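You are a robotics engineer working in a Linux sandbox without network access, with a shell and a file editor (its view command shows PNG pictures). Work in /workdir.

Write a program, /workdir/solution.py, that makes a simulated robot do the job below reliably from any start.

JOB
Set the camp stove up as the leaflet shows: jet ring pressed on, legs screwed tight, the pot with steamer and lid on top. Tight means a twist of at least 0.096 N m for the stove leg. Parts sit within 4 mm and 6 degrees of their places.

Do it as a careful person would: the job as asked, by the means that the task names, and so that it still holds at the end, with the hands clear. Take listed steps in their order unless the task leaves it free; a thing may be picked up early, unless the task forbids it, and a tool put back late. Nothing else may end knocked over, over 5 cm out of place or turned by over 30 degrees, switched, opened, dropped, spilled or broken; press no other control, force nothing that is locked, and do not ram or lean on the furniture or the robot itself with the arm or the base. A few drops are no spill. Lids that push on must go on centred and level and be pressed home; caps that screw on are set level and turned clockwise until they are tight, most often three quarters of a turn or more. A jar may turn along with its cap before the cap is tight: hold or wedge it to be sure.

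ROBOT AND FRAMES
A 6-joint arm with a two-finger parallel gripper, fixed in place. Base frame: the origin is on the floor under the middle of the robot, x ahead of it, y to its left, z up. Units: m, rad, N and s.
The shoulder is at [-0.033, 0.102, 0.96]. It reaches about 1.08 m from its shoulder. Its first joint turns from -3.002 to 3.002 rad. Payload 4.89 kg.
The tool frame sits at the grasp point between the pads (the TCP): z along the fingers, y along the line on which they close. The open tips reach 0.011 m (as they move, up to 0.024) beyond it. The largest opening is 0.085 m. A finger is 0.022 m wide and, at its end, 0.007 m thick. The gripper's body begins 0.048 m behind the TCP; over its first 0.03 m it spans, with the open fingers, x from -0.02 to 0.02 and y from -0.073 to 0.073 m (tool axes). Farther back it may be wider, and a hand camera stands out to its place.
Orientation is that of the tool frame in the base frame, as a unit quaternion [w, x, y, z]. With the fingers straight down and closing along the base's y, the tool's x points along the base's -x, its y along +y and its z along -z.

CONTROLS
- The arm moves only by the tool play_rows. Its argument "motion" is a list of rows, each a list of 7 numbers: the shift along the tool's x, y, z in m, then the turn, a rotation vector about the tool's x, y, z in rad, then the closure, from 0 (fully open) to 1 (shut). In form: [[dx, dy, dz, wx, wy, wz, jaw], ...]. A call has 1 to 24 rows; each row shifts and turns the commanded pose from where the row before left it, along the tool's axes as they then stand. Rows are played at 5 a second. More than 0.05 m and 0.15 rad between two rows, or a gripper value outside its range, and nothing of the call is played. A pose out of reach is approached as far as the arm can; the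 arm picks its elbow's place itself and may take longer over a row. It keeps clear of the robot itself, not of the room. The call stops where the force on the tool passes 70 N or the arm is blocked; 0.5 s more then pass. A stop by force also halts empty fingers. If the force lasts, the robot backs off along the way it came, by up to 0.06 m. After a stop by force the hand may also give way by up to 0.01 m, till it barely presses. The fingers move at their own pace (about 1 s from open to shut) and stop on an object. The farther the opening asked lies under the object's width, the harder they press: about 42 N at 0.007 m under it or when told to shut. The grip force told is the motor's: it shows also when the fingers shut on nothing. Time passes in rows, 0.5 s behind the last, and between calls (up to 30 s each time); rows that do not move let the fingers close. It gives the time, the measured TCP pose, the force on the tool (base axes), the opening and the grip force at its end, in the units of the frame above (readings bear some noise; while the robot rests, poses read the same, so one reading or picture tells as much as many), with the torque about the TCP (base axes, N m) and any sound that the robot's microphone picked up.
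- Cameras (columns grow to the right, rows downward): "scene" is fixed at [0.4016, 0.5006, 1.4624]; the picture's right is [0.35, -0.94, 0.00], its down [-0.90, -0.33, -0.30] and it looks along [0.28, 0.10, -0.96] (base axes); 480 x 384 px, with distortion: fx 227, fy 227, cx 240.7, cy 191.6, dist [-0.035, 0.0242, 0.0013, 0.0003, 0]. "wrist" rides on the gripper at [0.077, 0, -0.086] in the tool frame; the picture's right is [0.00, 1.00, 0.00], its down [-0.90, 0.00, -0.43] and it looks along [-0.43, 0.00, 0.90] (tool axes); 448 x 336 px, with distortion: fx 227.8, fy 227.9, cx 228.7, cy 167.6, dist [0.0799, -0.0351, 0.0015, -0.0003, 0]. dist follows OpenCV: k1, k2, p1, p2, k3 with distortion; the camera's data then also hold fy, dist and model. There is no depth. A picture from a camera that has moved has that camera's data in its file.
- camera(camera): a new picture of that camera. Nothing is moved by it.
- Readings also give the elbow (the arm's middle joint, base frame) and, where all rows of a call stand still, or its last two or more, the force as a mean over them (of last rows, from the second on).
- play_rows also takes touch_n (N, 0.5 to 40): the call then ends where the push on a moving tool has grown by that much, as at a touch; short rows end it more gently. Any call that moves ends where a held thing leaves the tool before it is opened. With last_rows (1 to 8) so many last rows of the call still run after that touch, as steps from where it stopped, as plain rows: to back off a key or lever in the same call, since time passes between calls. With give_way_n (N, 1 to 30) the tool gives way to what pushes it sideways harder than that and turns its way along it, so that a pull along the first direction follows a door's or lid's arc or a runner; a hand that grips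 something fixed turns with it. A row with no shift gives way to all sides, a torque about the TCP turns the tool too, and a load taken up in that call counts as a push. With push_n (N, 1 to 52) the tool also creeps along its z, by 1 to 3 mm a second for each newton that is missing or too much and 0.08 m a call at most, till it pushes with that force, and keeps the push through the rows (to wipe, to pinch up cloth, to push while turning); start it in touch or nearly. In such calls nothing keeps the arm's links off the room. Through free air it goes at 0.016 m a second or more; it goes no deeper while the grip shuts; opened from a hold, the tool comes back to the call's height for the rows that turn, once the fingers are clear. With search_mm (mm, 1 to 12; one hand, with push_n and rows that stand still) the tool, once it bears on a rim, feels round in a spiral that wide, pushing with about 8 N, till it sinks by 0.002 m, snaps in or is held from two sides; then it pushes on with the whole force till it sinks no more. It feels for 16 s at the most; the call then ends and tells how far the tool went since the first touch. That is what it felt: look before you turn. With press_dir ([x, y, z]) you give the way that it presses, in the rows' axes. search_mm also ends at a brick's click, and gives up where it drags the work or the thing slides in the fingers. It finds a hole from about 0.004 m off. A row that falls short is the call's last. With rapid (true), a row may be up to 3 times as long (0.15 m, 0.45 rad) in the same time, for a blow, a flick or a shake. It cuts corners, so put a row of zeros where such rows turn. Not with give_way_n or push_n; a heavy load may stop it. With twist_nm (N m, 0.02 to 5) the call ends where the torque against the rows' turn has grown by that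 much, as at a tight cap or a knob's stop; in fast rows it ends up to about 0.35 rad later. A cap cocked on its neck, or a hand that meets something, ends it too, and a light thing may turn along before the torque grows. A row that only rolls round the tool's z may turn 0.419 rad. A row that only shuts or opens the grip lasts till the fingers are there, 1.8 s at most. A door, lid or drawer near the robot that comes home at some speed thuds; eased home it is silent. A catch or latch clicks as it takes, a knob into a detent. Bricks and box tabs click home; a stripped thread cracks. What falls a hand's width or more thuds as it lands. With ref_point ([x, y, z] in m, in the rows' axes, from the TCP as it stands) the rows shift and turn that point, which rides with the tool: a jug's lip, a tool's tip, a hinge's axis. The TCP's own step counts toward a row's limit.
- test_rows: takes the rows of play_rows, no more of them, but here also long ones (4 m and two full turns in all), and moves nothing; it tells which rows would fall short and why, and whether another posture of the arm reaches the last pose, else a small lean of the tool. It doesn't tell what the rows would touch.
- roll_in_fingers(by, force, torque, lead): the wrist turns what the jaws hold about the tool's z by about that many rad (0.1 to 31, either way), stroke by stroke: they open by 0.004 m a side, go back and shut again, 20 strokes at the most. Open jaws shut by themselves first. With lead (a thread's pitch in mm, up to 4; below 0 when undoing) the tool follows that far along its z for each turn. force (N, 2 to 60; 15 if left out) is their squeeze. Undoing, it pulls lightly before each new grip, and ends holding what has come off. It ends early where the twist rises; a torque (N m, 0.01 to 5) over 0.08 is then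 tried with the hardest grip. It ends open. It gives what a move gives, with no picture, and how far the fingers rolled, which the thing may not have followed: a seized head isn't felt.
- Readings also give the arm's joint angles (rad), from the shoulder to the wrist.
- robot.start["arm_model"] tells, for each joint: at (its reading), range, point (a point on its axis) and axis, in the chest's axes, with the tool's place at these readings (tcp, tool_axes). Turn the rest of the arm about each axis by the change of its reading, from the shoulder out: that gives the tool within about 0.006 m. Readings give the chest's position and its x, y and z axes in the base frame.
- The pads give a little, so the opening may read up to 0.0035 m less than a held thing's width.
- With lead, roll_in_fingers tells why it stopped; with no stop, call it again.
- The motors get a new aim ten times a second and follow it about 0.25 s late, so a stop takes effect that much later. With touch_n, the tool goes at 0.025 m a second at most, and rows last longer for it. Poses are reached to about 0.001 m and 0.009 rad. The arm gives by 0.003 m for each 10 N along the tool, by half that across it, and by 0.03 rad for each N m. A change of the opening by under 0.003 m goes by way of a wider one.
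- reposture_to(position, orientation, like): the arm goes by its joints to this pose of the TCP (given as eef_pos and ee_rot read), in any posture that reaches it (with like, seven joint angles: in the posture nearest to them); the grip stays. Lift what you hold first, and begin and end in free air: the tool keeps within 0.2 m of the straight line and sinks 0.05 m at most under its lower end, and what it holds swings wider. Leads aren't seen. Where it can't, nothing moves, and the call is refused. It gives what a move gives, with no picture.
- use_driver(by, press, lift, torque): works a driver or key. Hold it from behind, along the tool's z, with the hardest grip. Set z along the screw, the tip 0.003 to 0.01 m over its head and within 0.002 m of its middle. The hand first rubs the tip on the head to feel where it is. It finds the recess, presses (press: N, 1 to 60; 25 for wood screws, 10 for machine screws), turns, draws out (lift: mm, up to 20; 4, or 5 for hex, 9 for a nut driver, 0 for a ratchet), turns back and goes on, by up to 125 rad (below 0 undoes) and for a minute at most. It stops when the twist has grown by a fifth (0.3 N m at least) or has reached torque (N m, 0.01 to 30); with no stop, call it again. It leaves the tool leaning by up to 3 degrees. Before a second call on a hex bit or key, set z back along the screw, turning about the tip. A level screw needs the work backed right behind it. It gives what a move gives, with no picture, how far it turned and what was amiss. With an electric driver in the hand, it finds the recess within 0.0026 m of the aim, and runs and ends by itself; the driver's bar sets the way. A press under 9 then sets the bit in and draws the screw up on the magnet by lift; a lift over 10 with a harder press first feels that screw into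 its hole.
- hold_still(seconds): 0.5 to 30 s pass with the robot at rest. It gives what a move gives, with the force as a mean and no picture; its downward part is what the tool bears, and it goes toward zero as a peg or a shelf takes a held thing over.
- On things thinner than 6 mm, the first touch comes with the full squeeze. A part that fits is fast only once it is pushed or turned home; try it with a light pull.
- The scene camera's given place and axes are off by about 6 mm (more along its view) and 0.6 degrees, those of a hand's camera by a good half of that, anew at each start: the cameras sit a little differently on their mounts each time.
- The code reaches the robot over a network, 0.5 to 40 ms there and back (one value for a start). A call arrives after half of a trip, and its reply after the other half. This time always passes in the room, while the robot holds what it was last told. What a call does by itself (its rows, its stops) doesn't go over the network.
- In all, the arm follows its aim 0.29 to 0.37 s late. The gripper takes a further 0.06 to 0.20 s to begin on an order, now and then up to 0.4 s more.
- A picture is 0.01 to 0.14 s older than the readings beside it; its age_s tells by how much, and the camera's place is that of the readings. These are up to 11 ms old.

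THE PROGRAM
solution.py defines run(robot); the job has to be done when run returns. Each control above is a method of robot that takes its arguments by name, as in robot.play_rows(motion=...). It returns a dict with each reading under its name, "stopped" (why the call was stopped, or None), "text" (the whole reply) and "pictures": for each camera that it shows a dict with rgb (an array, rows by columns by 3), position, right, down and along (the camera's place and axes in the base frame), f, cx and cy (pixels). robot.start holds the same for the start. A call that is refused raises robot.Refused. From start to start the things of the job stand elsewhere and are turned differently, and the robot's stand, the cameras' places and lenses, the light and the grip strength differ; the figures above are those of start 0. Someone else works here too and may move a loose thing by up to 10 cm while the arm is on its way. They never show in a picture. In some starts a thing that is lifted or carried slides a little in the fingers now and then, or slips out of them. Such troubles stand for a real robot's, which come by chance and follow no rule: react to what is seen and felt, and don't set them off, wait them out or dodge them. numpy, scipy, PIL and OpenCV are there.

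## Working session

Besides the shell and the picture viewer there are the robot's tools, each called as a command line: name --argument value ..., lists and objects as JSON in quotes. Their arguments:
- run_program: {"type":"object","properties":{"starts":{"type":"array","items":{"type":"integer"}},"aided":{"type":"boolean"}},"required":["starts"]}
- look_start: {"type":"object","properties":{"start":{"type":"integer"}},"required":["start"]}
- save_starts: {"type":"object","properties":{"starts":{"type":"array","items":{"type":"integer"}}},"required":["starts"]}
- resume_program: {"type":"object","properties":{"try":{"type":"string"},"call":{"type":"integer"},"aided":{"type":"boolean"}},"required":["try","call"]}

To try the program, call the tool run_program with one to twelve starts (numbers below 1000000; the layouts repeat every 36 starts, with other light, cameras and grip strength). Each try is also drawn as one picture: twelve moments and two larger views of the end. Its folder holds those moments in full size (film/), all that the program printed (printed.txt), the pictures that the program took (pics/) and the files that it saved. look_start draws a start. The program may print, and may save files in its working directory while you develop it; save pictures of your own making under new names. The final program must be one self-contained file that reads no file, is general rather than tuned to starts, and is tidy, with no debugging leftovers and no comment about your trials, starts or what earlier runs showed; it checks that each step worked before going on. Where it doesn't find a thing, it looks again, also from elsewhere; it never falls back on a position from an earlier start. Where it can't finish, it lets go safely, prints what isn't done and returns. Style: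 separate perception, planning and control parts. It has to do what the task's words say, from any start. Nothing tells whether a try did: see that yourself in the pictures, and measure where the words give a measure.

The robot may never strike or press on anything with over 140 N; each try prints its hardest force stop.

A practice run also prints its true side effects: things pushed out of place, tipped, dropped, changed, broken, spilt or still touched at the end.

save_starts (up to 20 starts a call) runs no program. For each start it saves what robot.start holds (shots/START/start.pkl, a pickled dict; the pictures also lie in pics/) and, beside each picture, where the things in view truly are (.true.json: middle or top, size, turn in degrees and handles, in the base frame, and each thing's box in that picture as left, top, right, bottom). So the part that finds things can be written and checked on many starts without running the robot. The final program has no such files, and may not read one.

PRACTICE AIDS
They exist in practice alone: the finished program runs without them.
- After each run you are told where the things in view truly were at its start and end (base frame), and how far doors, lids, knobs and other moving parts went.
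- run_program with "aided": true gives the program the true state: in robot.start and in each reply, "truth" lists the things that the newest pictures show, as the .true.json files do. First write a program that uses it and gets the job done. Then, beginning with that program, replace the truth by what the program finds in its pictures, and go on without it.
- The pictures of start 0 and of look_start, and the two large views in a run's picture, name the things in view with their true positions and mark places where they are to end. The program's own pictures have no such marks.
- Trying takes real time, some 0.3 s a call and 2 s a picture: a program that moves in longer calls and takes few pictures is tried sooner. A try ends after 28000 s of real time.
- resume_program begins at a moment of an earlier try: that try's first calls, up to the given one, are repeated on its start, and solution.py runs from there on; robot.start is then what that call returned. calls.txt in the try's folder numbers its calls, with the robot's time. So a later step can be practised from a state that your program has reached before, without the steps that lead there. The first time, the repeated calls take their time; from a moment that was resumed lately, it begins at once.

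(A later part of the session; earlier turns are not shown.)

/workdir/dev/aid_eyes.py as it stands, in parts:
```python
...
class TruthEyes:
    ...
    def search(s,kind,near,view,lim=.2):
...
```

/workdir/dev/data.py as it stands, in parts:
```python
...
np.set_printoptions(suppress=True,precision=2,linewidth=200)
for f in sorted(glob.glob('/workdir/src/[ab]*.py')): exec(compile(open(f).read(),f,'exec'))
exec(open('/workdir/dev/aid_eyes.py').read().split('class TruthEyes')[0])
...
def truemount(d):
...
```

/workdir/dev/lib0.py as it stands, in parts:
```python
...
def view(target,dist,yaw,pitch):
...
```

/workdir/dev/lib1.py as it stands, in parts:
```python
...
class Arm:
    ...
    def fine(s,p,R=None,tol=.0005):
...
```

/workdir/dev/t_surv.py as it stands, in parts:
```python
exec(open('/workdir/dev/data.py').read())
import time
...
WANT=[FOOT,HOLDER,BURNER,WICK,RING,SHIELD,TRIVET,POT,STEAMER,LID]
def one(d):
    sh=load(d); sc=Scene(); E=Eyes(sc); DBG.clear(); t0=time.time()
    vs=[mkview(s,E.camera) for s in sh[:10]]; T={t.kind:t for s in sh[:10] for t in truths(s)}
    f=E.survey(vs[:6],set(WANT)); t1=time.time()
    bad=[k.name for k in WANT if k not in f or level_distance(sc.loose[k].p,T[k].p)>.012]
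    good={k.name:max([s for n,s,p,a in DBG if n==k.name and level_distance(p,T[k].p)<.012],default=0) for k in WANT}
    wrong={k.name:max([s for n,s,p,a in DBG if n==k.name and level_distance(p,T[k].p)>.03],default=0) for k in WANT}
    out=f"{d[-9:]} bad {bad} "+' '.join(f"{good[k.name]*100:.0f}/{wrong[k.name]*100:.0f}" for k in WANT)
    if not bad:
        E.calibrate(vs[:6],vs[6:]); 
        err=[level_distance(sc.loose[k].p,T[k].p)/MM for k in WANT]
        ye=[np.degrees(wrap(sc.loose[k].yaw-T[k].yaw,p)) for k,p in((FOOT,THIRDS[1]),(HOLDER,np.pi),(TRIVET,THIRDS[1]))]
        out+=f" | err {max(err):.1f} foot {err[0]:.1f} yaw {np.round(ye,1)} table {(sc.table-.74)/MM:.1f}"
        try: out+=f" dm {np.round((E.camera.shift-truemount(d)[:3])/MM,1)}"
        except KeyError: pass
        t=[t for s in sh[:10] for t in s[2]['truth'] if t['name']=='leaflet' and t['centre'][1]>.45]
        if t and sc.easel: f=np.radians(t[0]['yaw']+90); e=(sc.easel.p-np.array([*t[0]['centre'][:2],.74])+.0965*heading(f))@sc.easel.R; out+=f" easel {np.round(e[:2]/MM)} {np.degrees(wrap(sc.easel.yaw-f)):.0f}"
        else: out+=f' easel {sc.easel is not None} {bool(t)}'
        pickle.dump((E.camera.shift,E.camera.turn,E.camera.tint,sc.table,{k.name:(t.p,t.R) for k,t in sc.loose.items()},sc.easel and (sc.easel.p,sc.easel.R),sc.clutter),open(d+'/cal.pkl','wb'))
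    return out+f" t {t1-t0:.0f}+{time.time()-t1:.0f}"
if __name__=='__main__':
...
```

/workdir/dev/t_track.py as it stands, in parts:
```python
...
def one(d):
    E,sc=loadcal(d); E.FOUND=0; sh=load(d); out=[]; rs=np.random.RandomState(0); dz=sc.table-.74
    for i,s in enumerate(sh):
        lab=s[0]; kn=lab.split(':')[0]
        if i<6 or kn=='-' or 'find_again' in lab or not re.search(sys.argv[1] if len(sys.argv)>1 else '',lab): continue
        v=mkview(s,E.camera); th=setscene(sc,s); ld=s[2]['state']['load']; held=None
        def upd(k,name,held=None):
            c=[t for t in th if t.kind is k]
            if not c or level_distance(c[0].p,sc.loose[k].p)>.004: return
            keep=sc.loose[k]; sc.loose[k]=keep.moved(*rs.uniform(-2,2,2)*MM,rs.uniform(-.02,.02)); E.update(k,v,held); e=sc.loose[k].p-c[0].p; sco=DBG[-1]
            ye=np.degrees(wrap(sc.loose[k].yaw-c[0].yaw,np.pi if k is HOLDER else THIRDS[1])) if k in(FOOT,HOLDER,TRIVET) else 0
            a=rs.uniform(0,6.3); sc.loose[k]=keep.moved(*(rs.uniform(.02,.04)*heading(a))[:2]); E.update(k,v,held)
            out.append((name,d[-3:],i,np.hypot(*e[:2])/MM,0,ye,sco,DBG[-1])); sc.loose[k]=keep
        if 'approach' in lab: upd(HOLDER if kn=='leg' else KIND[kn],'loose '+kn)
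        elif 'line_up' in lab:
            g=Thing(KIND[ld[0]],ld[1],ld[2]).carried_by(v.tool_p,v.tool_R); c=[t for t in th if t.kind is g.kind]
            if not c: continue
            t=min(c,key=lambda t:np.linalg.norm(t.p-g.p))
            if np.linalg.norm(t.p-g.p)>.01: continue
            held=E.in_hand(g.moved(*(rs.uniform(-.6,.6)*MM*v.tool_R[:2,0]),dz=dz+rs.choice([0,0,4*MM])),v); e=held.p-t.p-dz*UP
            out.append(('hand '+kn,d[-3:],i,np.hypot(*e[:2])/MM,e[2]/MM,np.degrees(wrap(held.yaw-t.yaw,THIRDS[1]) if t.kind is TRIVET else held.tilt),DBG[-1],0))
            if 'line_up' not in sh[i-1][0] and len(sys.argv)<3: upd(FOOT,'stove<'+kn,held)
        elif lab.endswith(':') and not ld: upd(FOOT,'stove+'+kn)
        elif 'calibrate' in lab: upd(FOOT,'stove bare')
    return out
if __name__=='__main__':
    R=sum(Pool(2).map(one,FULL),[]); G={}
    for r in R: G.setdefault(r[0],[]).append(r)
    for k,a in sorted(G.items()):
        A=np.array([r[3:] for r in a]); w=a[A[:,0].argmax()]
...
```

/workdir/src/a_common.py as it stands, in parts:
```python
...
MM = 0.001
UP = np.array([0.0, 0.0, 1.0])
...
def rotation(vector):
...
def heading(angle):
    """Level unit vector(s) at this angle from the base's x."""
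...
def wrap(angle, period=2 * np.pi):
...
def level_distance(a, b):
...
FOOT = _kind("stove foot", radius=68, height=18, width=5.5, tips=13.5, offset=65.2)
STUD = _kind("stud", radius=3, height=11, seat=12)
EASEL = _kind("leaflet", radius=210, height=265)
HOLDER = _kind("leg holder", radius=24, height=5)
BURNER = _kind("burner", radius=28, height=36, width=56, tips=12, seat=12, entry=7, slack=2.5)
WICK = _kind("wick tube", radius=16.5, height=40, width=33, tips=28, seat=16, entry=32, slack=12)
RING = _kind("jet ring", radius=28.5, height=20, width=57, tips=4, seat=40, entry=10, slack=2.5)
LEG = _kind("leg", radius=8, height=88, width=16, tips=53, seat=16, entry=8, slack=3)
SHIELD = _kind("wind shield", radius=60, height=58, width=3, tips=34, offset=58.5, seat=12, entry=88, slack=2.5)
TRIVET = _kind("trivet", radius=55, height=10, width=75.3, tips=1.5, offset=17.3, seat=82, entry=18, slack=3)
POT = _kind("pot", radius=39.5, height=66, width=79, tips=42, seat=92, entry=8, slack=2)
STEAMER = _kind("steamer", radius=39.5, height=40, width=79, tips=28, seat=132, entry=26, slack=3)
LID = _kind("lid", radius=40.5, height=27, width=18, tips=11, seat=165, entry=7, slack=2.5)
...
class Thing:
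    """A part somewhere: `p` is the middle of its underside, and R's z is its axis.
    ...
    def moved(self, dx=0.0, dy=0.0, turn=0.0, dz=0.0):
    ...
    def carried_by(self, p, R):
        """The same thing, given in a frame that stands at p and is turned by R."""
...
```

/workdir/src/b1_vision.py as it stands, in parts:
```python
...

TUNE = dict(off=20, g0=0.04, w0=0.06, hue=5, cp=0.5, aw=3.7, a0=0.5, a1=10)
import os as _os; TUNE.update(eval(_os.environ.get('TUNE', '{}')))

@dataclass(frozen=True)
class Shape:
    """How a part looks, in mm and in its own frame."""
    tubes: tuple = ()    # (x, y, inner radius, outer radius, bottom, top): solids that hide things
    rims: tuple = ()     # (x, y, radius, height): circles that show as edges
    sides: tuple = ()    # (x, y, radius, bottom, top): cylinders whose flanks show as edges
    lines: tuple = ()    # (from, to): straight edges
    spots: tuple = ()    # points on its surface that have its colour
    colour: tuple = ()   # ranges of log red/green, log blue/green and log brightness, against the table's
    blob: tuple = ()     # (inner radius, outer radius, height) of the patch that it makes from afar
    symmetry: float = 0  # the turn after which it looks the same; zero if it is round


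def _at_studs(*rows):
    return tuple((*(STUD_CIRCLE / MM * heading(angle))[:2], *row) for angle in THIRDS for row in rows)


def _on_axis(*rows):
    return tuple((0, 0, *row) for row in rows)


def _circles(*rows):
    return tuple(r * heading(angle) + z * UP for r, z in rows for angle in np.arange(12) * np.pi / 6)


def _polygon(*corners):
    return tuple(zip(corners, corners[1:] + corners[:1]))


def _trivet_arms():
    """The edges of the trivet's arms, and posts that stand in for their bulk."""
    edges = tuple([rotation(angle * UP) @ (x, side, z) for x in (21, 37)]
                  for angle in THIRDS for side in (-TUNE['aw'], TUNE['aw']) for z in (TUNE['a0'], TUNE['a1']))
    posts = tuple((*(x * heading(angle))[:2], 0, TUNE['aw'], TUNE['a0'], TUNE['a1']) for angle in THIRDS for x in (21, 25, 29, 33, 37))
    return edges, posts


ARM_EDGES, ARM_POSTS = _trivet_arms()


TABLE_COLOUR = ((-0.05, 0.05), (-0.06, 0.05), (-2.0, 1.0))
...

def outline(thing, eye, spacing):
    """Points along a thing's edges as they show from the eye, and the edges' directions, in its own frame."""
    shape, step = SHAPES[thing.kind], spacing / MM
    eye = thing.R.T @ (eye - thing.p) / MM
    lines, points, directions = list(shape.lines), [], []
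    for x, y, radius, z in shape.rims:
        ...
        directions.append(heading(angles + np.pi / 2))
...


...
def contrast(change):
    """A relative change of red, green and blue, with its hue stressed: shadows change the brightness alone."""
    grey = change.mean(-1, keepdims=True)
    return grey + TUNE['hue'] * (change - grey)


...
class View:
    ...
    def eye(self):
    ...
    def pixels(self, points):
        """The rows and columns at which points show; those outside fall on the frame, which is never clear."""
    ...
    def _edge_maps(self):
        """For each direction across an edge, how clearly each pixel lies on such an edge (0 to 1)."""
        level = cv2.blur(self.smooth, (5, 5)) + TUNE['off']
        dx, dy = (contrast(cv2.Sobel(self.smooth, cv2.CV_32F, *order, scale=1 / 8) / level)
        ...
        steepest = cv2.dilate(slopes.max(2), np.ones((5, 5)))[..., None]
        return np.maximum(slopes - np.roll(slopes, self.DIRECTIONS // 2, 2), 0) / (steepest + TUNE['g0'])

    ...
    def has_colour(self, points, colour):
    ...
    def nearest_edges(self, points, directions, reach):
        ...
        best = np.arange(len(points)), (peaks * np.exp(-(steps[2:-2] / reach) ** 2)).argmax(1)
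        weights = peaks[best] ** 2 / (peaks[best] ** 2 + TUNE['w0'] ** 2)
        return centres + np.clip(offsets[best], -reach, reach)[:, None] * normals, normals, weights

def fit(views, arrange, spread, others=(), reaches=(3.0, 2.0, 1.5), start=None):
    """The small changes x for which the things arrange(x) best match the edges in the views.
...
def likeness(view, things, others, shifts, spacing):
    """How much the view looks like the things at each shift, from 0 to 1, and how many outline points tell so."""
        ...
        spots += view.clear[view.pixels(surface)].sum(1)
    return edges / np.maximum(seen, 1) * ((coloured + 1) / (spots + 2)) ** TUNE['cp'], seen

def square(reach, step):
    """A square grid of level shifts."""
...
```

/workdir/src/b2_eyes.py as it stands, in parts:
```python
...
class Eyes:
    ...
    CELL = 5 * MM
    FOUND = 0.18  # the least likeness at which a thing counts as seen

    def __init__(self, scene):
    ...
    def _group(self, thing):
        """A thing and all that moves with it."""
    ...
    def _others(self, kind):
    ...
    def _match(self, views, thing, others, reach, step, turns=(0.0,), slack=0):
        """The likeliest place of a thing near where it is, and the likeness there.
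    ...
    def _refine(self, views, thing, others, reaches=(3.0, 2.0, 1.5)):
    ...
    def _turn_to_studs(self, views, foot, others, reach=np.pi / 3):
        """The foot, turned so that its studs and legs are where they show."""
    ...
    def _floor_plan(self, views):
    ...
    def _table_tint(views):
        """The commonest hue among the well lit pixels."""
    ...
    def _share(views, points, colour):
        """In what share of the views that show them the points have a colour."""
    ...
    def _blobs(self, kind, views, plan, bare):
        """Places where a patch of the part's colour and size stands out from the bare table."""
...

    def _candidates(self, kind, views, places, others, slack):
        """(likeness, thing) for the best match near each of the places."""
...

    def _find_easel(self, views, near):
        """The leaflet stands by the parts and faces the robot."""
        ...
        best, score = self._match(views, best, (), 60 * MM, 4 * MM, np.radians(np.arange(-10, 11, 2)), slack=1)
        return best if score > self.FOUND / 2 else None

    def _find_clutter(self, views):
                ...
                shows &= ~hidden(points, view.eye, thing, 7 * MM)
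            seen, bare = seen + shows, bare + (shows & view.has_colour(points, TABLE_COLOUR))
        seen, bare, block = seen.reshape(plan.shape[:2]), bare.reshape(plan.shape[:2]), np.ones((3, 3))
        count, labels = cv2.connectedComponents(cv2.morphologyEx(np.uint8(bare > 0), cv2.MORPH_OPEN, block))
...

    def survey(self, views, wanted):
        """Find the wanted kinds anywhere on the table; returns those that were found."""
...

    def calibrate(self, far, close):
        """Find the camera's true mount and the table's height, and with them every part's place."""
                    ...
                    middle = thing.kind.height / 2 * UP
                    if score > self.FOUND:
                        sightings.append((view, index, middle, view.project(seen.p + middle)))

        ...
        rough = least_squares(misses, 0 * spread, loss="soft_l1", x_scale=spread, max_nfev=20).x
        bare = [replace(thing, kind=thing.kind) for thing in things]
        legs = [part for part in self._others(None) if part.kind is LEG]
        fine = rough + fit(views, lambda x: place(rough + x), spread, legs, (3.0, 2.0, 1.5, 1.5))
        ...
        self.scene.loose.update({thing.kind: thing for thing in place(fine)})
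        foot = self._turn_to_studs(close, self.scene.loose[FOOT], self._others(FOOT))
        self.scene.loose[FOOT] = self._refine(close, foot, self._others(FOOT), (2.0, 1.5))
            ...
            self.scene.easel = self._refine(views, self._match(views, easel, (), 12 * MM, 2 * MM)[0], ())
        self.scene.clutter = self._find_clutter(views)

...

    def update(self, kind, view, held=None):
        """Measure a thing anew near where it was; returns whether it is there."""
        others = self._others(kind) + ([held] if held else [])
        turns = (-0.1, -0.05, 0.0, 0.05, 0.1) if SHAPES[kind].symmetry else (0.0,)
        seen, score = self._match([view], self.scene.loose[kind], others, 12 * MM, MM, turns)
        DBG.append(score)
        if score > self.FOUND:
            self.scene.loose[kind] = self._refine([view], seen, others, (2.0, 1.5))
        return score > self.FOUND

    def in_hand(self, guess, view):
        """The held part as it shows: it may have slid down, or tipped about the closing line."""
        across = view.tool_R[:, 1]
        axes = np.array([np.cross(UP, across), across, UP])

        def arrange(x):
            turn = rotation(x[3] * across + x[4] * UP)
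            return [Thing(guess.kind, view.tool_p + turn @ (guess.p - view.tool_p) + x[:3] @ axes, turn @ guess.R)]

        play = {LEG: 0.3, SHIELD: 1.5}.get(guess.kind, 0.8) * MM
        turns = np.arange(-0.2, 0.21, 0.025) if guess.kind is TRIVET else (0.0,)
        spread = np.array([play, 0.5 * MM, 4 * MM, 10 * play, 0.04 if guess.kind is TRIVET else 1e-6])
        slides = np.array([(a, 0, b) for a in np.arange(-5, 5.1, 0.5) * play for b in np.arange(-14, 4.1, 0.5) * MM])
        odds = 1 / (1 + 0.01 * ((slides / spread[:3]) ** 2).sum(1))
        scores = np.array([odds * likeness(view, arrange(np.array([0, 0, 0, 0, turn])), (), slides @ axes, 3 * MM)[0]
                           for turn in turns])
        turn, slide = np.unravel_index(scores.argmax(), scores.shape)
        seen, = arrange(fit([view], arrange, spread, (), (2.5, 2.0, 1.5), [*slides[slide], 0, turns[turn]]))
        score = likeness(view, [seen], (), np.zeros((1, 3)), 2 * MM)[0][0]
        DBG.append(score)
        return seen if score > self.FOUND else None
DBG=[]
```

```bash
cd /workdir; python3 - <<'P'
import re
s=open('src/b1_vision.py').read()
a=s.index("TUNE = dict"); b=s.index("@dataclass(frozen=True)\nclass Shape"); s=s[:a]+s[b:]
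s=s.replace("TUNE['off']","20").replace("TUNE['g0']","0.04").replace("TUNE['w0']","0.06").replace("TUNE['hue']","5").replace("((coloured + 1) / (spots + 2)) ** TUNE['cp']","np.sqrt((coloured + 1) / (spots + 2))")
s=s.replace("TUNE['aw']","3.7").replace("TUNE['a0']","0.5").replace("TUNE['a1']","10")
a=s.index("@dataclass(frozen=True)\nclass Shape"); b=s.index("def outline(")
s=s[:a]+'''@dataclass(frozen=True)
class Shape:
    """How a part looks, in mm and in its own frame."""
    spots: tuple         # points on its surface that have its colour
    colour: tuple        # ranges of log red/green, log blue/green and log brightness, against the table's
    least: float = 0.2   # the likeness from which it counts as seen
    blob: tuple = ()     # (inner radius, outer radius, height) of the patch that it makes from afar
    tubes: tuple = ()    # (x, y, inner radius, outer radius, bottom, top): solids that hide things
    rims: tuple = ()     # (x, y, radius, height): circles that show as edges
    sides: tuple = ()    # (x, y, radius, bottom, top): cylinders whose flanks show as edges
    lines: tuple = ()    # (from, to): straight edges
    symmetry: float = 0  # the turn after which it looks the same; zero if it is round


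def _on_axis(*rows):
    return tuple((0, 0, *row) for row in rows)


def _threefold(distances, *rows):
    return tuple((*(distance * heading(angle))[:2], *row) for angle in THIRDS for distance in distances for row in rows)


def _circles(*rows):
    return tuple(r * heading(angle) + z * UP for r, z in rows for angle in np.arange(12) * np.pi / 6)


def _polygon(*corners):
    return tuple(zip(corners, corners[1:] + corners[:1]))


TABLE_COLOUR = ((-0.05, 0.05), (-0.06, 0.05), (-2.0, 1.0))
TABLE_BESIDE_RED = ((-0.05, 0.2), (-0.08, 0.06), (-2.0, 0.15))
STEEL = ((0.0, 0.15), (0.02, 0.17), (-1.5, 1.5))
RED = ((0.35, 4.0), (-0.3, 0.25), (-4.0, 0.5))
SHAPES = {
    FOOT: Shape(
        _circles((15, 12), (39, 12), (53, 12), (65, 16)), ((-0.12, 0.01), (-0.3, -0.07), (-2.0, 0.25)), 0.26,
        blob=(0, 66, 14), tubes=_on_axis((0, 68, 0, 12), (62.5, 67.6, 12, 16), (29.3, 32.4, 12, 17)),
        rims=_on_axis((68, 0.4), (67.6, 16.2), (62.4, 15.8), (32.3, 17.2))),
    STUD: Shape(
        _circles((1.5, 11)), STEEL,
        tubes=_on_axis((0, 3, 0, 11)), rims=_on_axis((3, 0.3), (2.8, 10.7)), sides=_on_axis((3, 0, 11))),
    EASEL: Shape(
        tuple((0.7 * z, y, z) for y in (-206, -200, -105, 0, 105, 200, 206) for z in (9, 45, 90, 160)),
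        ((0.04, 0.2), (-0.01, 0.15), (-0.2, 2.0)), 0.15,
        lines=_polygon((0, 211, 3), (0, -211, 3), (184, -211, 265), (184, 211, 265)), symmetry=2 * np.pi),
    HOLDER: Shape(
        tuple((x, y, 5) for x in (-63, -56, -24, 24, 56, 63) for y in (-18, -12, 12, 18)),
        ((0.08, 0.2), (-0.14, -0.01), (-0.8, 0.4)), 0.25,
        blob=(0, 60, 5), lines=_polygon((68, 24, 5), (-68, 24, 5), (-68, -24, 5), (68, -24, 5)), symmetry=np.pi),
    BURNER: Shape(
        _circles((21, 36), (26, 29), (28, 14), (17.5, 22)), ((0.1, 0.58), (-2.5, -0.22), (-2.5, 0.5)), 0.35,
        blob=(0, 28, 28), tubes=_on_axis((17.5, 27.8, 1, 28), (17.5, 24.5, 28, 35.5), (0, 27.8, 1, 4)),
        rims=_on_axis((27.9, 1.2), (27.7, 28.1), (24.6, 36.1), (17.4, 35.4)), sides=_on_axis((28, 1, 28))),
    WICK: Shape(
        _circles((13, 40), (16.5, 25)), ((0.03, 0.2), (-0.2, 0.12), (-0.8, 2.0)), 0.26,
        blob=(0, 16, 35), tubes=_on_axis((9, 16.5, 0, 40)),
        rims=_on_axis((16.4, 0.3), (16.4, 40.2), (8.9, 40)), sides=_on_axis((16.5, 0, 40))),
    RING: Shape(
        _circles((16, 20), (24, 20)), ((0.3, 0.85), (-0.7, -0.14), (-1.8, 0.6)), 0.33,
        blob=(10, 28, 18), tubes=_on_axis((10.8, 28.5, 0.5, 20)),
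        rims=_on_axis((28.5, 0.6), (28.4, 20.1), (10.8, 20.1)), sides=_on_axis((28.5, 0.5, 20))),
    LEG: Shape(
        _circles((2, 88), (6, 70)), ((-0.1, 0.3), (-0.1, 0.2), (-2.0, 2.0)), 0.15,
        tubes=_on_axis((0, 8, 1, 70), (0, 4, 70, 87.4)),
        rims=_on_axis((8, 1), (7.9, 70.1), (3.9, 87.4)), sides=_on_axis((8, 1, 70), (4, 70, 87))),
    SHIELD: Shape(
        _circles((58.5, 58), (57, 45), (60, 45)), STEEL, 0.28,
        blob=(54, 63, 50), tubes=_on_axis((57, 60, 0.5, 58)),
        rims=_on_axis((60, 0.3), (56.9, 0.7), (59.9, 58.1), (57, 58.1)), sides=_on_axis((60, 0, 58))),
    TRIVET: Shape(
        _circles((15.5, 10)) + _threefold((25, 32, 39, 53), (10,)), ((0.02, 0.16), (0.03, 0.19), (-2.0, -0.45)), 0.2,
        blob=(9, 23, 8), symmetry=THIRDS[1],
        tubes=(_on_axis((11, 20, 0.5, 10)) + _threefold((46,), (5, 9, 0.5, 10))
               + _threefold((21, 25, 29, 33, 37), (0, 3.7, 0.5, 10))),
        rims=(_on_axis((10.9, 10), (20.1, 10), (11.1, 0.8), (20, 0.5))
              + _threefold((46,), (8.9, 10), (5, 9.7), (8.9, 0.5))),
        lines=tuple([rotation(angle * UP) @ (x, y, z) for x in (21, 37)]
                    for angle in THIRDS for y in (-3.7, 3.7) for z in (0.5, 10))),
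    POT: Shape(
        _circles((38, 66), (36.5, 45), (39.5, 33), (20, 4)), RED, 0.4,
        blob=(0, 40, 55), tubes=_on_axis((36.5, 39.5, 1.3, 66), (0, 39.5, 1.3, 4)),
        rims=_on_axis((39.5, 1.4), (39.3, 66.2), (36.5, 65.9)), sides=_on_axis((39.5, 1.4, 66))),
    STEAMER: Shape(
        _circles((36, 40), (32.2, 25), (20, 4)), STEEL, 0.28,
        blob=(0, 39, 35), tubes=_on_axis((32.2, 35, 1, 26.5), (32.2, 39.5, 26.5, 40), (0, 35, 1, 4)),
        rims=_on_axis((35, 1.1), (39.4, 26.5), (39.4, 40.1), (32.2, 39.8)), sides=_on_axis((39.5, 26.5, 40))),
    LID: Shape(
        _circles((20, 10), (34, 10)), RED, 0.44,
        blob=(10, 40, 10), tubes=_on_axis((0, 40.5, 7, 9), (0, 8.7, 9, 26)),
        rims=_on_axis((40.5, 9), (8.6, 10), (8.7, 25.9)), sides=_on_axis((8.8, 10, 26))),
}


'''+s[b:]
s=s.replace('''        slope = np.linalg.norm(contrast((profile[:, 2:] - profile[:, :-2]) / (profile.mean(1, keepdims=True) + 20)), axis=2)
''','''        change = (profile[:, 2:] - profile[:, :-2]) / (profile.mean(1, keepdims=True) + 20)
        slope = np.linalg.norm(contrast(change), axis=2)
''')
open('src/b1_vision.py','w').write(s)

s=open('src/b2_eyes.py').read()
s=s.replace("    FOUND = 0.18  # the least likeness at which a thing counts as seen\n","    FROM_AFAR = 0.82  # things look less like themselves in the views of the whole table\n")
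s=s.replace("return best if score > self.FOUND / 2 else None","return best if score > shape.least else None")
s=s.replace('''            seen, bare = seen + shows, bare + (shows & view.has_colour(points, TABLE_COLOUR))
''','''            seen += shows
            bare += shows & (view.has_colour(points, TABLE_COLOUR) | view.has_colour(points, TABLE_BESIDE_RED))
''')
a=s.index("    def _candidates("); b=s.index("    def _find_easel(")
s=s[:a]+'''    def _candidates(self, kind, views, plan, bare, others):
        """(likeness, thing) for the best match near each place where a part of this kind may be."""
        symmetry, last = SHAPES[kind].symmetry, self.scene.loose.get(kind)
        turns = np.arange(-symmetry / 2, symmetry / 2, 0.12) if symmetry else (0.0,)
        if kind is FOOT and self.scene.fitted:
            places = (last.p + square(0.1, 0.05)).reshape(-1, 3)
        else:
            places = self._blobs(kind, views, plan, bare)
        for place in places:
            showing = [view for view in views if view.clear[view.pixels(place + square(0.03, 0.03))].any()]
            if showing:
                guess = Thing(kind, place, last.R if last and kind in (FOOT, HOLDER) else np.eye(3))
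                yield self._match(showing, guess, others, 27 * MM, 3 * MM, turns, slack=2)[::-1]

'''+s[b:]
a=s.index("    def survey("); b=s.index("    def calibrate(")
s=s[:a]+'''    def search(self, views, wanted):
        """Look for the wanted kinds anywhere on the table; returns those that are still missing."""
        if self.camera.tint is None:
            self.camera.tint = self._table_tint(views)
        plan, found = self._floor_plan(views), {}
        bare = self._share(views, plan, TABLE_COLOUR)
        known = [part for kind, thing in self.scene.loose.items() if kind not in wanted for part in self._group(thing)]
        candidates = [pair for kind in wanted for pair in self._candidates(kind, views, plan, bare, known)]
        for score, thing in sorted(candidates, key=lambda pair: -pair[0]):
            free = all(level_distance(thing.p, other.p) > thing.kind.radius + other.kind.radius - 15 * MM
                       for other in [*found.values(), *known])
            if free and thing.kind not in found and score > self.FROM_AFAR * SHAPES[thing.kind].least:
                found[thing.kind] = thing
            note("candidate", thing.kind.name, score, thing.p, found.get(thing.kind) is thing)
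        self.scene.loose.update(found)
        if found and self.scene.easel is None:
            self.scene.easel = self._find_easel(views, np.mean([thing.p for thing in found.values()], axis=0))
        return wanted - set(found)

    def sharpen(self, kind, views):
        """Measure a thing precisely that the search has found."""
        others, thing = self._others(kind), self.scene.loose[kind]
        thing = self._refine(views, self._match(views, thing, others, 9 * MM, 1.5 * MM)[0], others)
        if kind is FOOT:
            thing = self._refine(views, self._turn_to_studs(views, thing, others), others, (2.0, 1.5))
        self.scene.loose[kind] = thing

'''+s[b:]
s=s.replace("if score > self.FOUND:\n                        sightings","if score > self.FROM_AFAR * SHAPES[thing.kind].least:\n                        sightings")
s=s.replace("        bare = [replace(thing, kind=thing.kind) for thing in things]\n","")
a=s.index("        foot = self._turn_to_studs(close"); b=s.index("        self.scene.clutter = self._find")
s=s[:a]+'''        self.sharpen(FOOT, close)
        if self.scene.easel is not None:
            turns = np.radians(np.arange(-4, 4.1))
            easel = self._match(views, self.scene.easel.moved(dz=fine[6]), (), 24 * MM, 2 * MM, turns)[0]
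            self.scene.easel = self._refine(views, easel, (), (2.0, 1.5))
'''+s[b:]
a=s.index("    def update(")
s=s[:a]+'''    def update(self, kind, view, held=None):
        """Measure a thing anew near where it was; returns whether it is there.

        A measurement that agrees with the last one is averaged with it.
        """
        last, others = self.scene.loose[kind], self._others(kind) + ([held] if held else [])
        seen = last
        if kind is HOLDER:
            seen = self._match([view], last, others, 60 * MM, 2 * MM, np.arange(-0.3, 0.31, 0.06))[0]
        turns = np.arange(-0.12, 0.13, 0.04) if SHAPES[kind].symmetry else (0.0,)
        seen, score = self._match([view], seen, others, 12 * MM, MM, turns)
        note("update", kind.name, score)
        if score < SHAPES[kind].least:
            return False
        if kind is FOOT and level_distance(seen.p, last.p) > 3 * MM:
            seen = self._turn_to_studs([view], seen, others)
        seen = self._refine([view], seen, others, (2.0, 1.5))
        turn = wrap(seen.yaw - last.yaw)
        if level_distance(seen.p, last.p) < 1.5 * MM and abs(turn) < 0.035:
            seen = last.moved(*(seen.p - last.p)[:2] / 2, turn / 2)
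        self.scene.loose[kind] = seen
        return True

    def in_hand(self, guess, view):
        """The held part as it shows, or None. It may have slid down or turned in the fingers."""
        across = view.tool_R[:, 1]
        axes = np.array([np.cross(UP, across), across, UP])

        def arrange(x):
            turn = rotation(x[3] * across + x[4] * UP)
            return [Thing(guess.kind, view.tool_p + turn @ (guess.p - view.tool_p) + x[:3] @ axes, turn @ guess.R)]

        play = {LEG: 0.3, TRIVET: 0.4, SHIELD: 1.5}.get(guess.kind, 0.8) * MM
        spread = np.array([play, 0.5 * MM, 4 * MM, 10 * play, 0.04 if guess.kind is TRIVET else 1e-6])
        turns = np.arange(-0.2, 0.21, 0.025) if guess.kind is TRIVET else (0.0,)
        drops = np.arange(-4, 16 if guess.kind is LEG else 24, 0.5) * MM
        slides = np.array([(aside, 0, -drop) for aside in np.arange(-5, 5.1, 0.5) * play for drop in drops])
        odds = (1 + 0.15 * np.exp(-(slides[:, 2] / (3 * MM)) ** 2)) / (1 + 0.01 * (slides[:, 0] / play) ** 2)
        scores = np.array([odds * likeness(view, arrange(np.array([0, 0, 0, 0, turn])), (), slides @ axes, 3 * MM)[0]
                           for turn in turns])
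        turn, slide = np.unravel_index(scores.argmax(), scores.shape)
        seen, = arrange(fit([view], arrange, spread, (), (2.5, 2.0, 1.5), [*slides[slide], 0, turns[turn]]))
        return seen if self._confirms([view], seen, ()) else None

    def on_stove(self, guess, views):
        """A part that has just been put on the stove as it shows, or None. It may stand high or askew."""
        legs = guess.kind is LEG
        others = [part for part in self._others(None) if part.kind is not STUD]
        level = square(0.0 if legs else 5 * MM, MM).reshape(-1, 1, 3)
        shifts = (level + np.outer(np.arange(-1, 16) * MM, UP)).reshape(-1, 3)
        scores = sum(likeness(view, [guess], others, shifts, 3 * MM)[0] for view in views)
        start = shifts[np.argmax(scores * (1 + 0.1 * np.exp(-(shifts ** 2).sum(1) / (2.5 * MM) ** 2)))]

        def arrange(x):
            return [Thing(guess.kind, guess.p + x[:3], rotation([x[3], x[4], 0]) @ guess.R)]

        spread = np.array([0.3 * MM, 0.3 * MM, 3 * MM, 0.003, 0.003] if legs else [MM, MM, 1.5 * MM, 0.015, 0.015])
        seen, = arrange(fit(views, arrange, spread, others, (2.5, 2.0, 1.5), [*start, 0, 0]))
        return seen if self._confirms(views, seen, others) else None

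    @staticmethod
    def _confirms(views, thing, others):
        score = max(likeness(view, [thing], others, np.zeros((1, 3)), 2 * MM)[0][0] for view in views)
        note("confirm", thing.kind.name, score)
        return score > 0.85 * SHAPES[thing.kind].least
'''
open('src/b2_eyes.py','w').write(s)

s=open('dev/data.py').read()
s=s.replace("for f in sorted(glob.glob('/workdir/src/[ab]*.py'))","DBG=[]\ndef note(*a): DBG.append(a)\nfor f in sorted(glob.glob('/workdir/src/[ab]*.py'))")
open('dev/data.py','w').write(s)
s=open('dev/t_surv.py').read()
s=s.replace("f=E.survey(vs[:6],set(WANT))","f=set(WANT)-E.search(vs[:6],set(WANT))").replace("for n,s,p,a in DBG","for _,n,s,p,a in DBG")
s=s.replace('''        try: out+=f" dm {np.round((E.camera.shift-truemount(d)[:3])/MM,1)}"
        except KeyError: pass
''','').replace('''return out+f" t {t1-t0:.0f}+{time.time()-t1:.0f}"''','''return out+f" cl {len(sc.clutter)}"''')
open('dev/t_surv.py','w').write(s)
s=open('dev/t_track.py').read()
s=s.replace("E.FOUND=0; ","").replace("DBG[-1]","DBG[-1][-1]").replace("def one(d):","for k in SHAPES: SHAPES[k]=replace(SHAPES[k],least=0)\ndef one(d):")
s=s.replace('''        elif lab.endswith(':') and not ld: upd(FOOT,'stove+'+kn)
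''','''        elif lab.endswith(':') and not ld:
            upd(FOOT,'stove+'+kn); part=sc.fitted.pop(); f=sc.loose[FOOT]; g=part.carried_by(f.p,f.R); c=[t for t in th if t.kind is g.kind]
            if not c: continue
            t=min(c,key=lambda t:np.linalg.norm(t.p-g.p)); h=E.on_stove(g.moved(*rs.uniform(-1,1,2)*MM*(g.kind is not LEG)),[v]); e=h.p-t.p-dz*UP; sco=DBG[-1][-1]
            h2=E.on_stove(g.moved(dz=-5*MM),[v])
            out.append(('on '+kn,d[-3:],i,np.hypot(*e[:2])/MM,e[2]/MM,np.degrees(h.tilt),sco,abs(h2.p[2]-t.p[2]-dz)/MM))
''')
open('dev/t_track.py','w').write(s)
P
python3 dev/t_surv.py; python3 dev/t_track.py | grep -E "^(on|hand|loose)"
```

```text
4_start36 bad [] 28/0 34/18 53/27 48/21 58/0 41/14 37/13 62/19 41/21 64/37 | err 1.2 foot 0.7 yaw [ 0.3 -0.  -0.1] table -0.1 easel [ 1. -3.] 0 cl 647
4_start37 bad [] 31/0 30/14 53/26 52/19 63/0 41/18 41/17 62/32 42/22 64/39 | err 1.1 foot 0.9 yaw [ 0.2 -0.2  0.7] table -0.1 easel [ 2. -6.] 0 cl 493
4_start38 bad [] 27/0 33/24 47/25 50/18 54/0 41/17 30/12 50/24 41/21 51/33 | err 1.3 foot 0.9 yaw [-0.5  0.3 -0.3] table 0.4 easel [ 1. -4.] -0 cl 231
4_start39 bad [] 29/0 31/25 55/26 54/19 62/18 41/16 38/12 60/26 43/19 68/33 | err 0.9 foot 0.9 yaw [-0.5  0.4  0.1] table -0.3 easel [3. 4.] 0 cl 604
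4_start40 bad [] 29/0 36/24 50/25 44/21 61/0 39/0 35/17 57/30 38/24 63/36 | err 0.8 foot 0.7 yaw [0.1 0.4 0.5] table -0.1 easel [ 1. -5.] 0 cl 198
4_start41 bad [] 28/0 30/17 45/25 46/11 54/0 39/13 31/13 55/22 36/19 61/36 | err 1.4 foot 0.3 yaw [ 0.4  0.3 -0. ] table -0.8 easel [1. 1.] 0 cl 436
4_start42 bad [] 28/0 33/22 49/28 49/15 58/0 43/19 32/17 61/32 38/17 62/41 | err 1.8 foot 0.4 yaw [-0.4  0.7  0.3] table -0.9 easel [1. 1.] -0 cl 736
4_start43 bad [] 30/0 34/0 50/26 51/20 63/0 36/13 32/12 64/25 40/19 66/44 | err 1.2 foot 0.7 yaw [-0.1 -0.1  0.3] table -0.5 easel [1. 1.] -0 cl 450
4_start44 bad [] 30/0 26/17 53/25 48/17 59/0 35/17 37/15 60/23 37/19 67/39 | err 1.3 foot 0.9 yaw [ 0.1 -0.4  0.5] table -0.1 easel [ 1. -4.] -0 cl 577
4_start45 bad [] 28/0 32/11 48/25 55/17 59/0 36/14 31/14 57/28 42/16 63/37 | err 0.9 foot 0.4 yaw [-0.2 -0.1  0.3] table -0.1 easel [ 1. -2.] -0 cl 639
4_start46 bad [] 28/0 35/12 49/25 51/16 62/0 38/9 36/11 58/28 42/18 67/45 | err 0.9 foot 0.7 yaw [ 0.3  0.1 -0.1] table -0.6 easel [ 2. -4.] -0 cl 509
4_start47 bad [] 32/0 29/0 49/26 51/17 55/0 40/9 31/13 57/24 41/18 64/38 | err 1.6 foot 0.7 yaw [-0.2 -0.3  0.4] table -0.5 easel [ 2. -0.] -0 cl 525
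_start100 bad [] 29/0 32/19 51/25 50/19 55/0 42/0 36/17 66/20 35/18 62/41 | err 1.5 foot 0.7 yaw [0.6 0.1 0.1] table -0.4 easel [  1. 108.] 0 cl 469
_start103 bad [] 30/0 30/14 48/26 44/18 49/0 32/17 29/13 52/24 34/21 57/35 | err 1.0 foot 0.8 yaw [-0.  -0.6 -0.4] table -0.2 easel [ 2. -6.] 0 cl 364
_start106 bad [] 31/0 33/18 52/26 38/21 55/14 37/7 37/15 62/24 37/16 61/41 | err 1.4 foot 1.1 yaw [-0.4  0.   0.2] table -0.9 easel [ 1. -1.] -0 cl 1195
6_start72 bad [] 32/0 32/20 48/24 41/20 59/0 39/14 33/13 56/18 36/17 61/36 | err 1.7 foot 0.8 yaw [ 0.5 -0.  -0.2] table -0.5 easel [ 1. -1.] 0 cl 632
6_start75 bad [] 32/0 34/19 54/25 49/17 64/0 40/15 39/12 60/27 46/17 61/36 | err 1.1 foot 0.6 yaw [-0.6  0.1  0.2] table -0.3 easel [ 2. -1.] -0 cl 589
6_start84 bad [] 29/0 30/12 47/26 49/19 54/0 43/15 28/12 57/23 37/17 61/36 | err 1.7 foot 0.7 yaw [-0.4  0.4  0.4] table -0.4 easel [ 1. -2.] 0 cl 500
6_start85 bad [] 28/0 33/18 46/26 37/14 62/0 39/15 31/13 57/24 35/17 65/40 | err 0.7 foot 0.3 yaw [ 0.8 -0.1  0.4] table -0.4 easel [2. 1.] -1 cl 411
6_start86 bad [] 28/0 35/19 52/25 51/23 54/0 41/18 34/14 63/23 39/18 63/38 | err 1.3 foot 0.7 yaw [ 0.5 -0.3 -0.5] table -0.1 easel [ 2. -0.] -0 cl 475
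6_start87 bad [] 27/0 30/16 50/26 47/13 59/0 39/14 33/13 60/23 39/18 64/38 | err 0.9 foot 0.9 yaw [ 0.6 -0.1 -0.2] table -0.6 easel [2. 3.] -0 cl 493
6_start93 bad [] 30/0 34/21 46/26 51/21 56/0 39/16 35/14 60/24 32/24 61/36 | err 0.9 foot 0.2 yaw [ 0.1 -0.3 -0.1] table 0.1 easel [2. 0.] -0 cl 413
6_start94 bad [] 30/0 30/17 48/25 50/14 49/0 38/15 33/13 57/19 37/18 62/37 | err 1.4 foot 0.2 yaw [-0.1  0.1  0.6] table -0.3 easel [1. 2.] 0 cl 416
6_start97 bad [] 26/0 31/14 44/24 52/15 52/0 40/18 25/13 58/25 38/19 58/35 | err 2.0 foot 0.6 yaw [-0.4  0.1 -0. ] table -1.6 easel [ 1. -2.] -0 cl 481
hand burner        n 24 xy 0.6/1.2 z -0.3/1.3 ang 0.2/0.5 score 0.56/0.47 false 0.00  worst t85#11
hand jet ring      n 24 xy 0.5/1.0 z -0.0/1.1 ang 0.3/0.6 score 0.54/0.48 false 0.00  worst t75#21
hand leg           n 72 xy 0.6/1.4 z +0.1/5.9 ang 0.2/0.5 score 0.40/0.20 false 0.00  worst t86#23
hand lid           n 22 xy 0.6/1.1 z +0.2/1.0 ang 0.3/0.5 score 0.63/0.55 false 0.00  worst t75#55
hand pot           n 24 xy 0.5/1.2 z +0.1/1.1 ang 0.2/0.3 score 0.60/0.56 false 0.00  worst t86#43
hand steamer       n 22 xy 0.6/1.0 z +0.1/0.9 ang 0.3/0.5 score 0.47/0.41 false 0.00  worst t97#48
hand trivet        n 24 xy 1.0/2.2 z -0.8/2.0 ang 0.2/0.6 score 0.42/0.36 false 0.00  worst t97#41
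hand wick tube     n 24 xy 0.6/1.1 z +0.4/1.0 ang 0.2/0.4 score 0.53/0.48 false 0.00  worst t93#15
hand wind shield   n 24 xy 0.6/1.2 z +0.5/1.9 ang 0.3/0.6 score 0.47/0.42 false 0.00  worst t86#35
loose burner       n 12 xy 0.6/1.4 z +0.0/0.0 ang 0.0/0.0 score 0.52/0.48 false 0.21  worst t93#10
loose jet ring     n 12 xy 0.8/1.6 z +0.0/0.0 ang 0.0/0.0 score 0.62/0.60 false 0.21  worst t86#18
loose leg          n 36 xy 0.6/1.2 z +0.0/0.0 ang 0.4/0.7 score 0.45/0.38 false 0.56  worst t72#26
loose lid          n 11 xy 0.8/1.4 z +0.0/0.0 ang 0.0/0.0 score 0.70/0.68 false 0.09  worst t86#50
loose pot          n 12 xy 0.9/1.3 z +0.0/0.0 ang 0.0/0.0 score 0.63/0.59 false 0.19  worst t97#43
loose steamer      n 12 xy 0.8/1.3 z +0.0/0.0 ang 0.0/0.0 score 0.44/0.42 false 0.15  worst t72#48
loose trivet       n 12 xy 0.7/1.1 z +0.0/0.0 ang 0.4/0.7 score 0.37/0.31 false 0.08  worst t72#38
loose wick tube    n 12 xy 0.4/0.7 z +0.0/0.0 ang 0.0/0.0 score 0.56/0.27 false 0.10  worst t86#14
loose wind shield  n 12 xy 0.5/0.7 z +0.0/0.0 ang 0.0/0.0 score 0.50/0.44 false 0.13  worst t84#34
on burner          n 12 xy 0.5/0.9 z -1.0/1.4 ang 0.3/0.5 score 0.53/0.48 false 3.18  worst t85#13
on jet ring        n 12 xy 0.6/1.3 z -0.0/0.5 ang 0.3/0.5 score 0.59/0.55 false 2.61  worst t86#21
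on leg             n 36 xy 1.0/1.6 z -0.4/2.8 ang 0.1/0.1 score 0.35/0.20 false 5.28  worst 103#35
on lid             n 11 xy 0.4/1.0 z -0.5/1.0 ang 0.2/0.5 score 0.67/0.64 false 3.59  worst t75#56
on pot             n 12 xy 0.6/1.2 z -0.1/0.5 ang 0.1/0.3 score 0.61/0.57 false 0.91  worst t86#45
on steamer         n 11 xy 0.5/0.7 z -0.7/1.0 ang 0.3/0.5 score 0.53/0.46 false 1.76  worst t87#52
on trivet          n 12 xy 0.7/1.1 z -0.4/1.0 ang 0.2/0.4 score 0.36/0.31 false 2.90  worst t86#41
on wick tube       n 12 xy 0.5/0.7 z +0.4/0.6 ang 0.2/0.5 score 0.56/0.53 false 3.50  worst t86#17
on wind shield     n 12 xy 0.6/0.8 z +0.2/1.0 ang 0.2/0.5 score 0.54/0.48 false 1.10  worst t84#37
```

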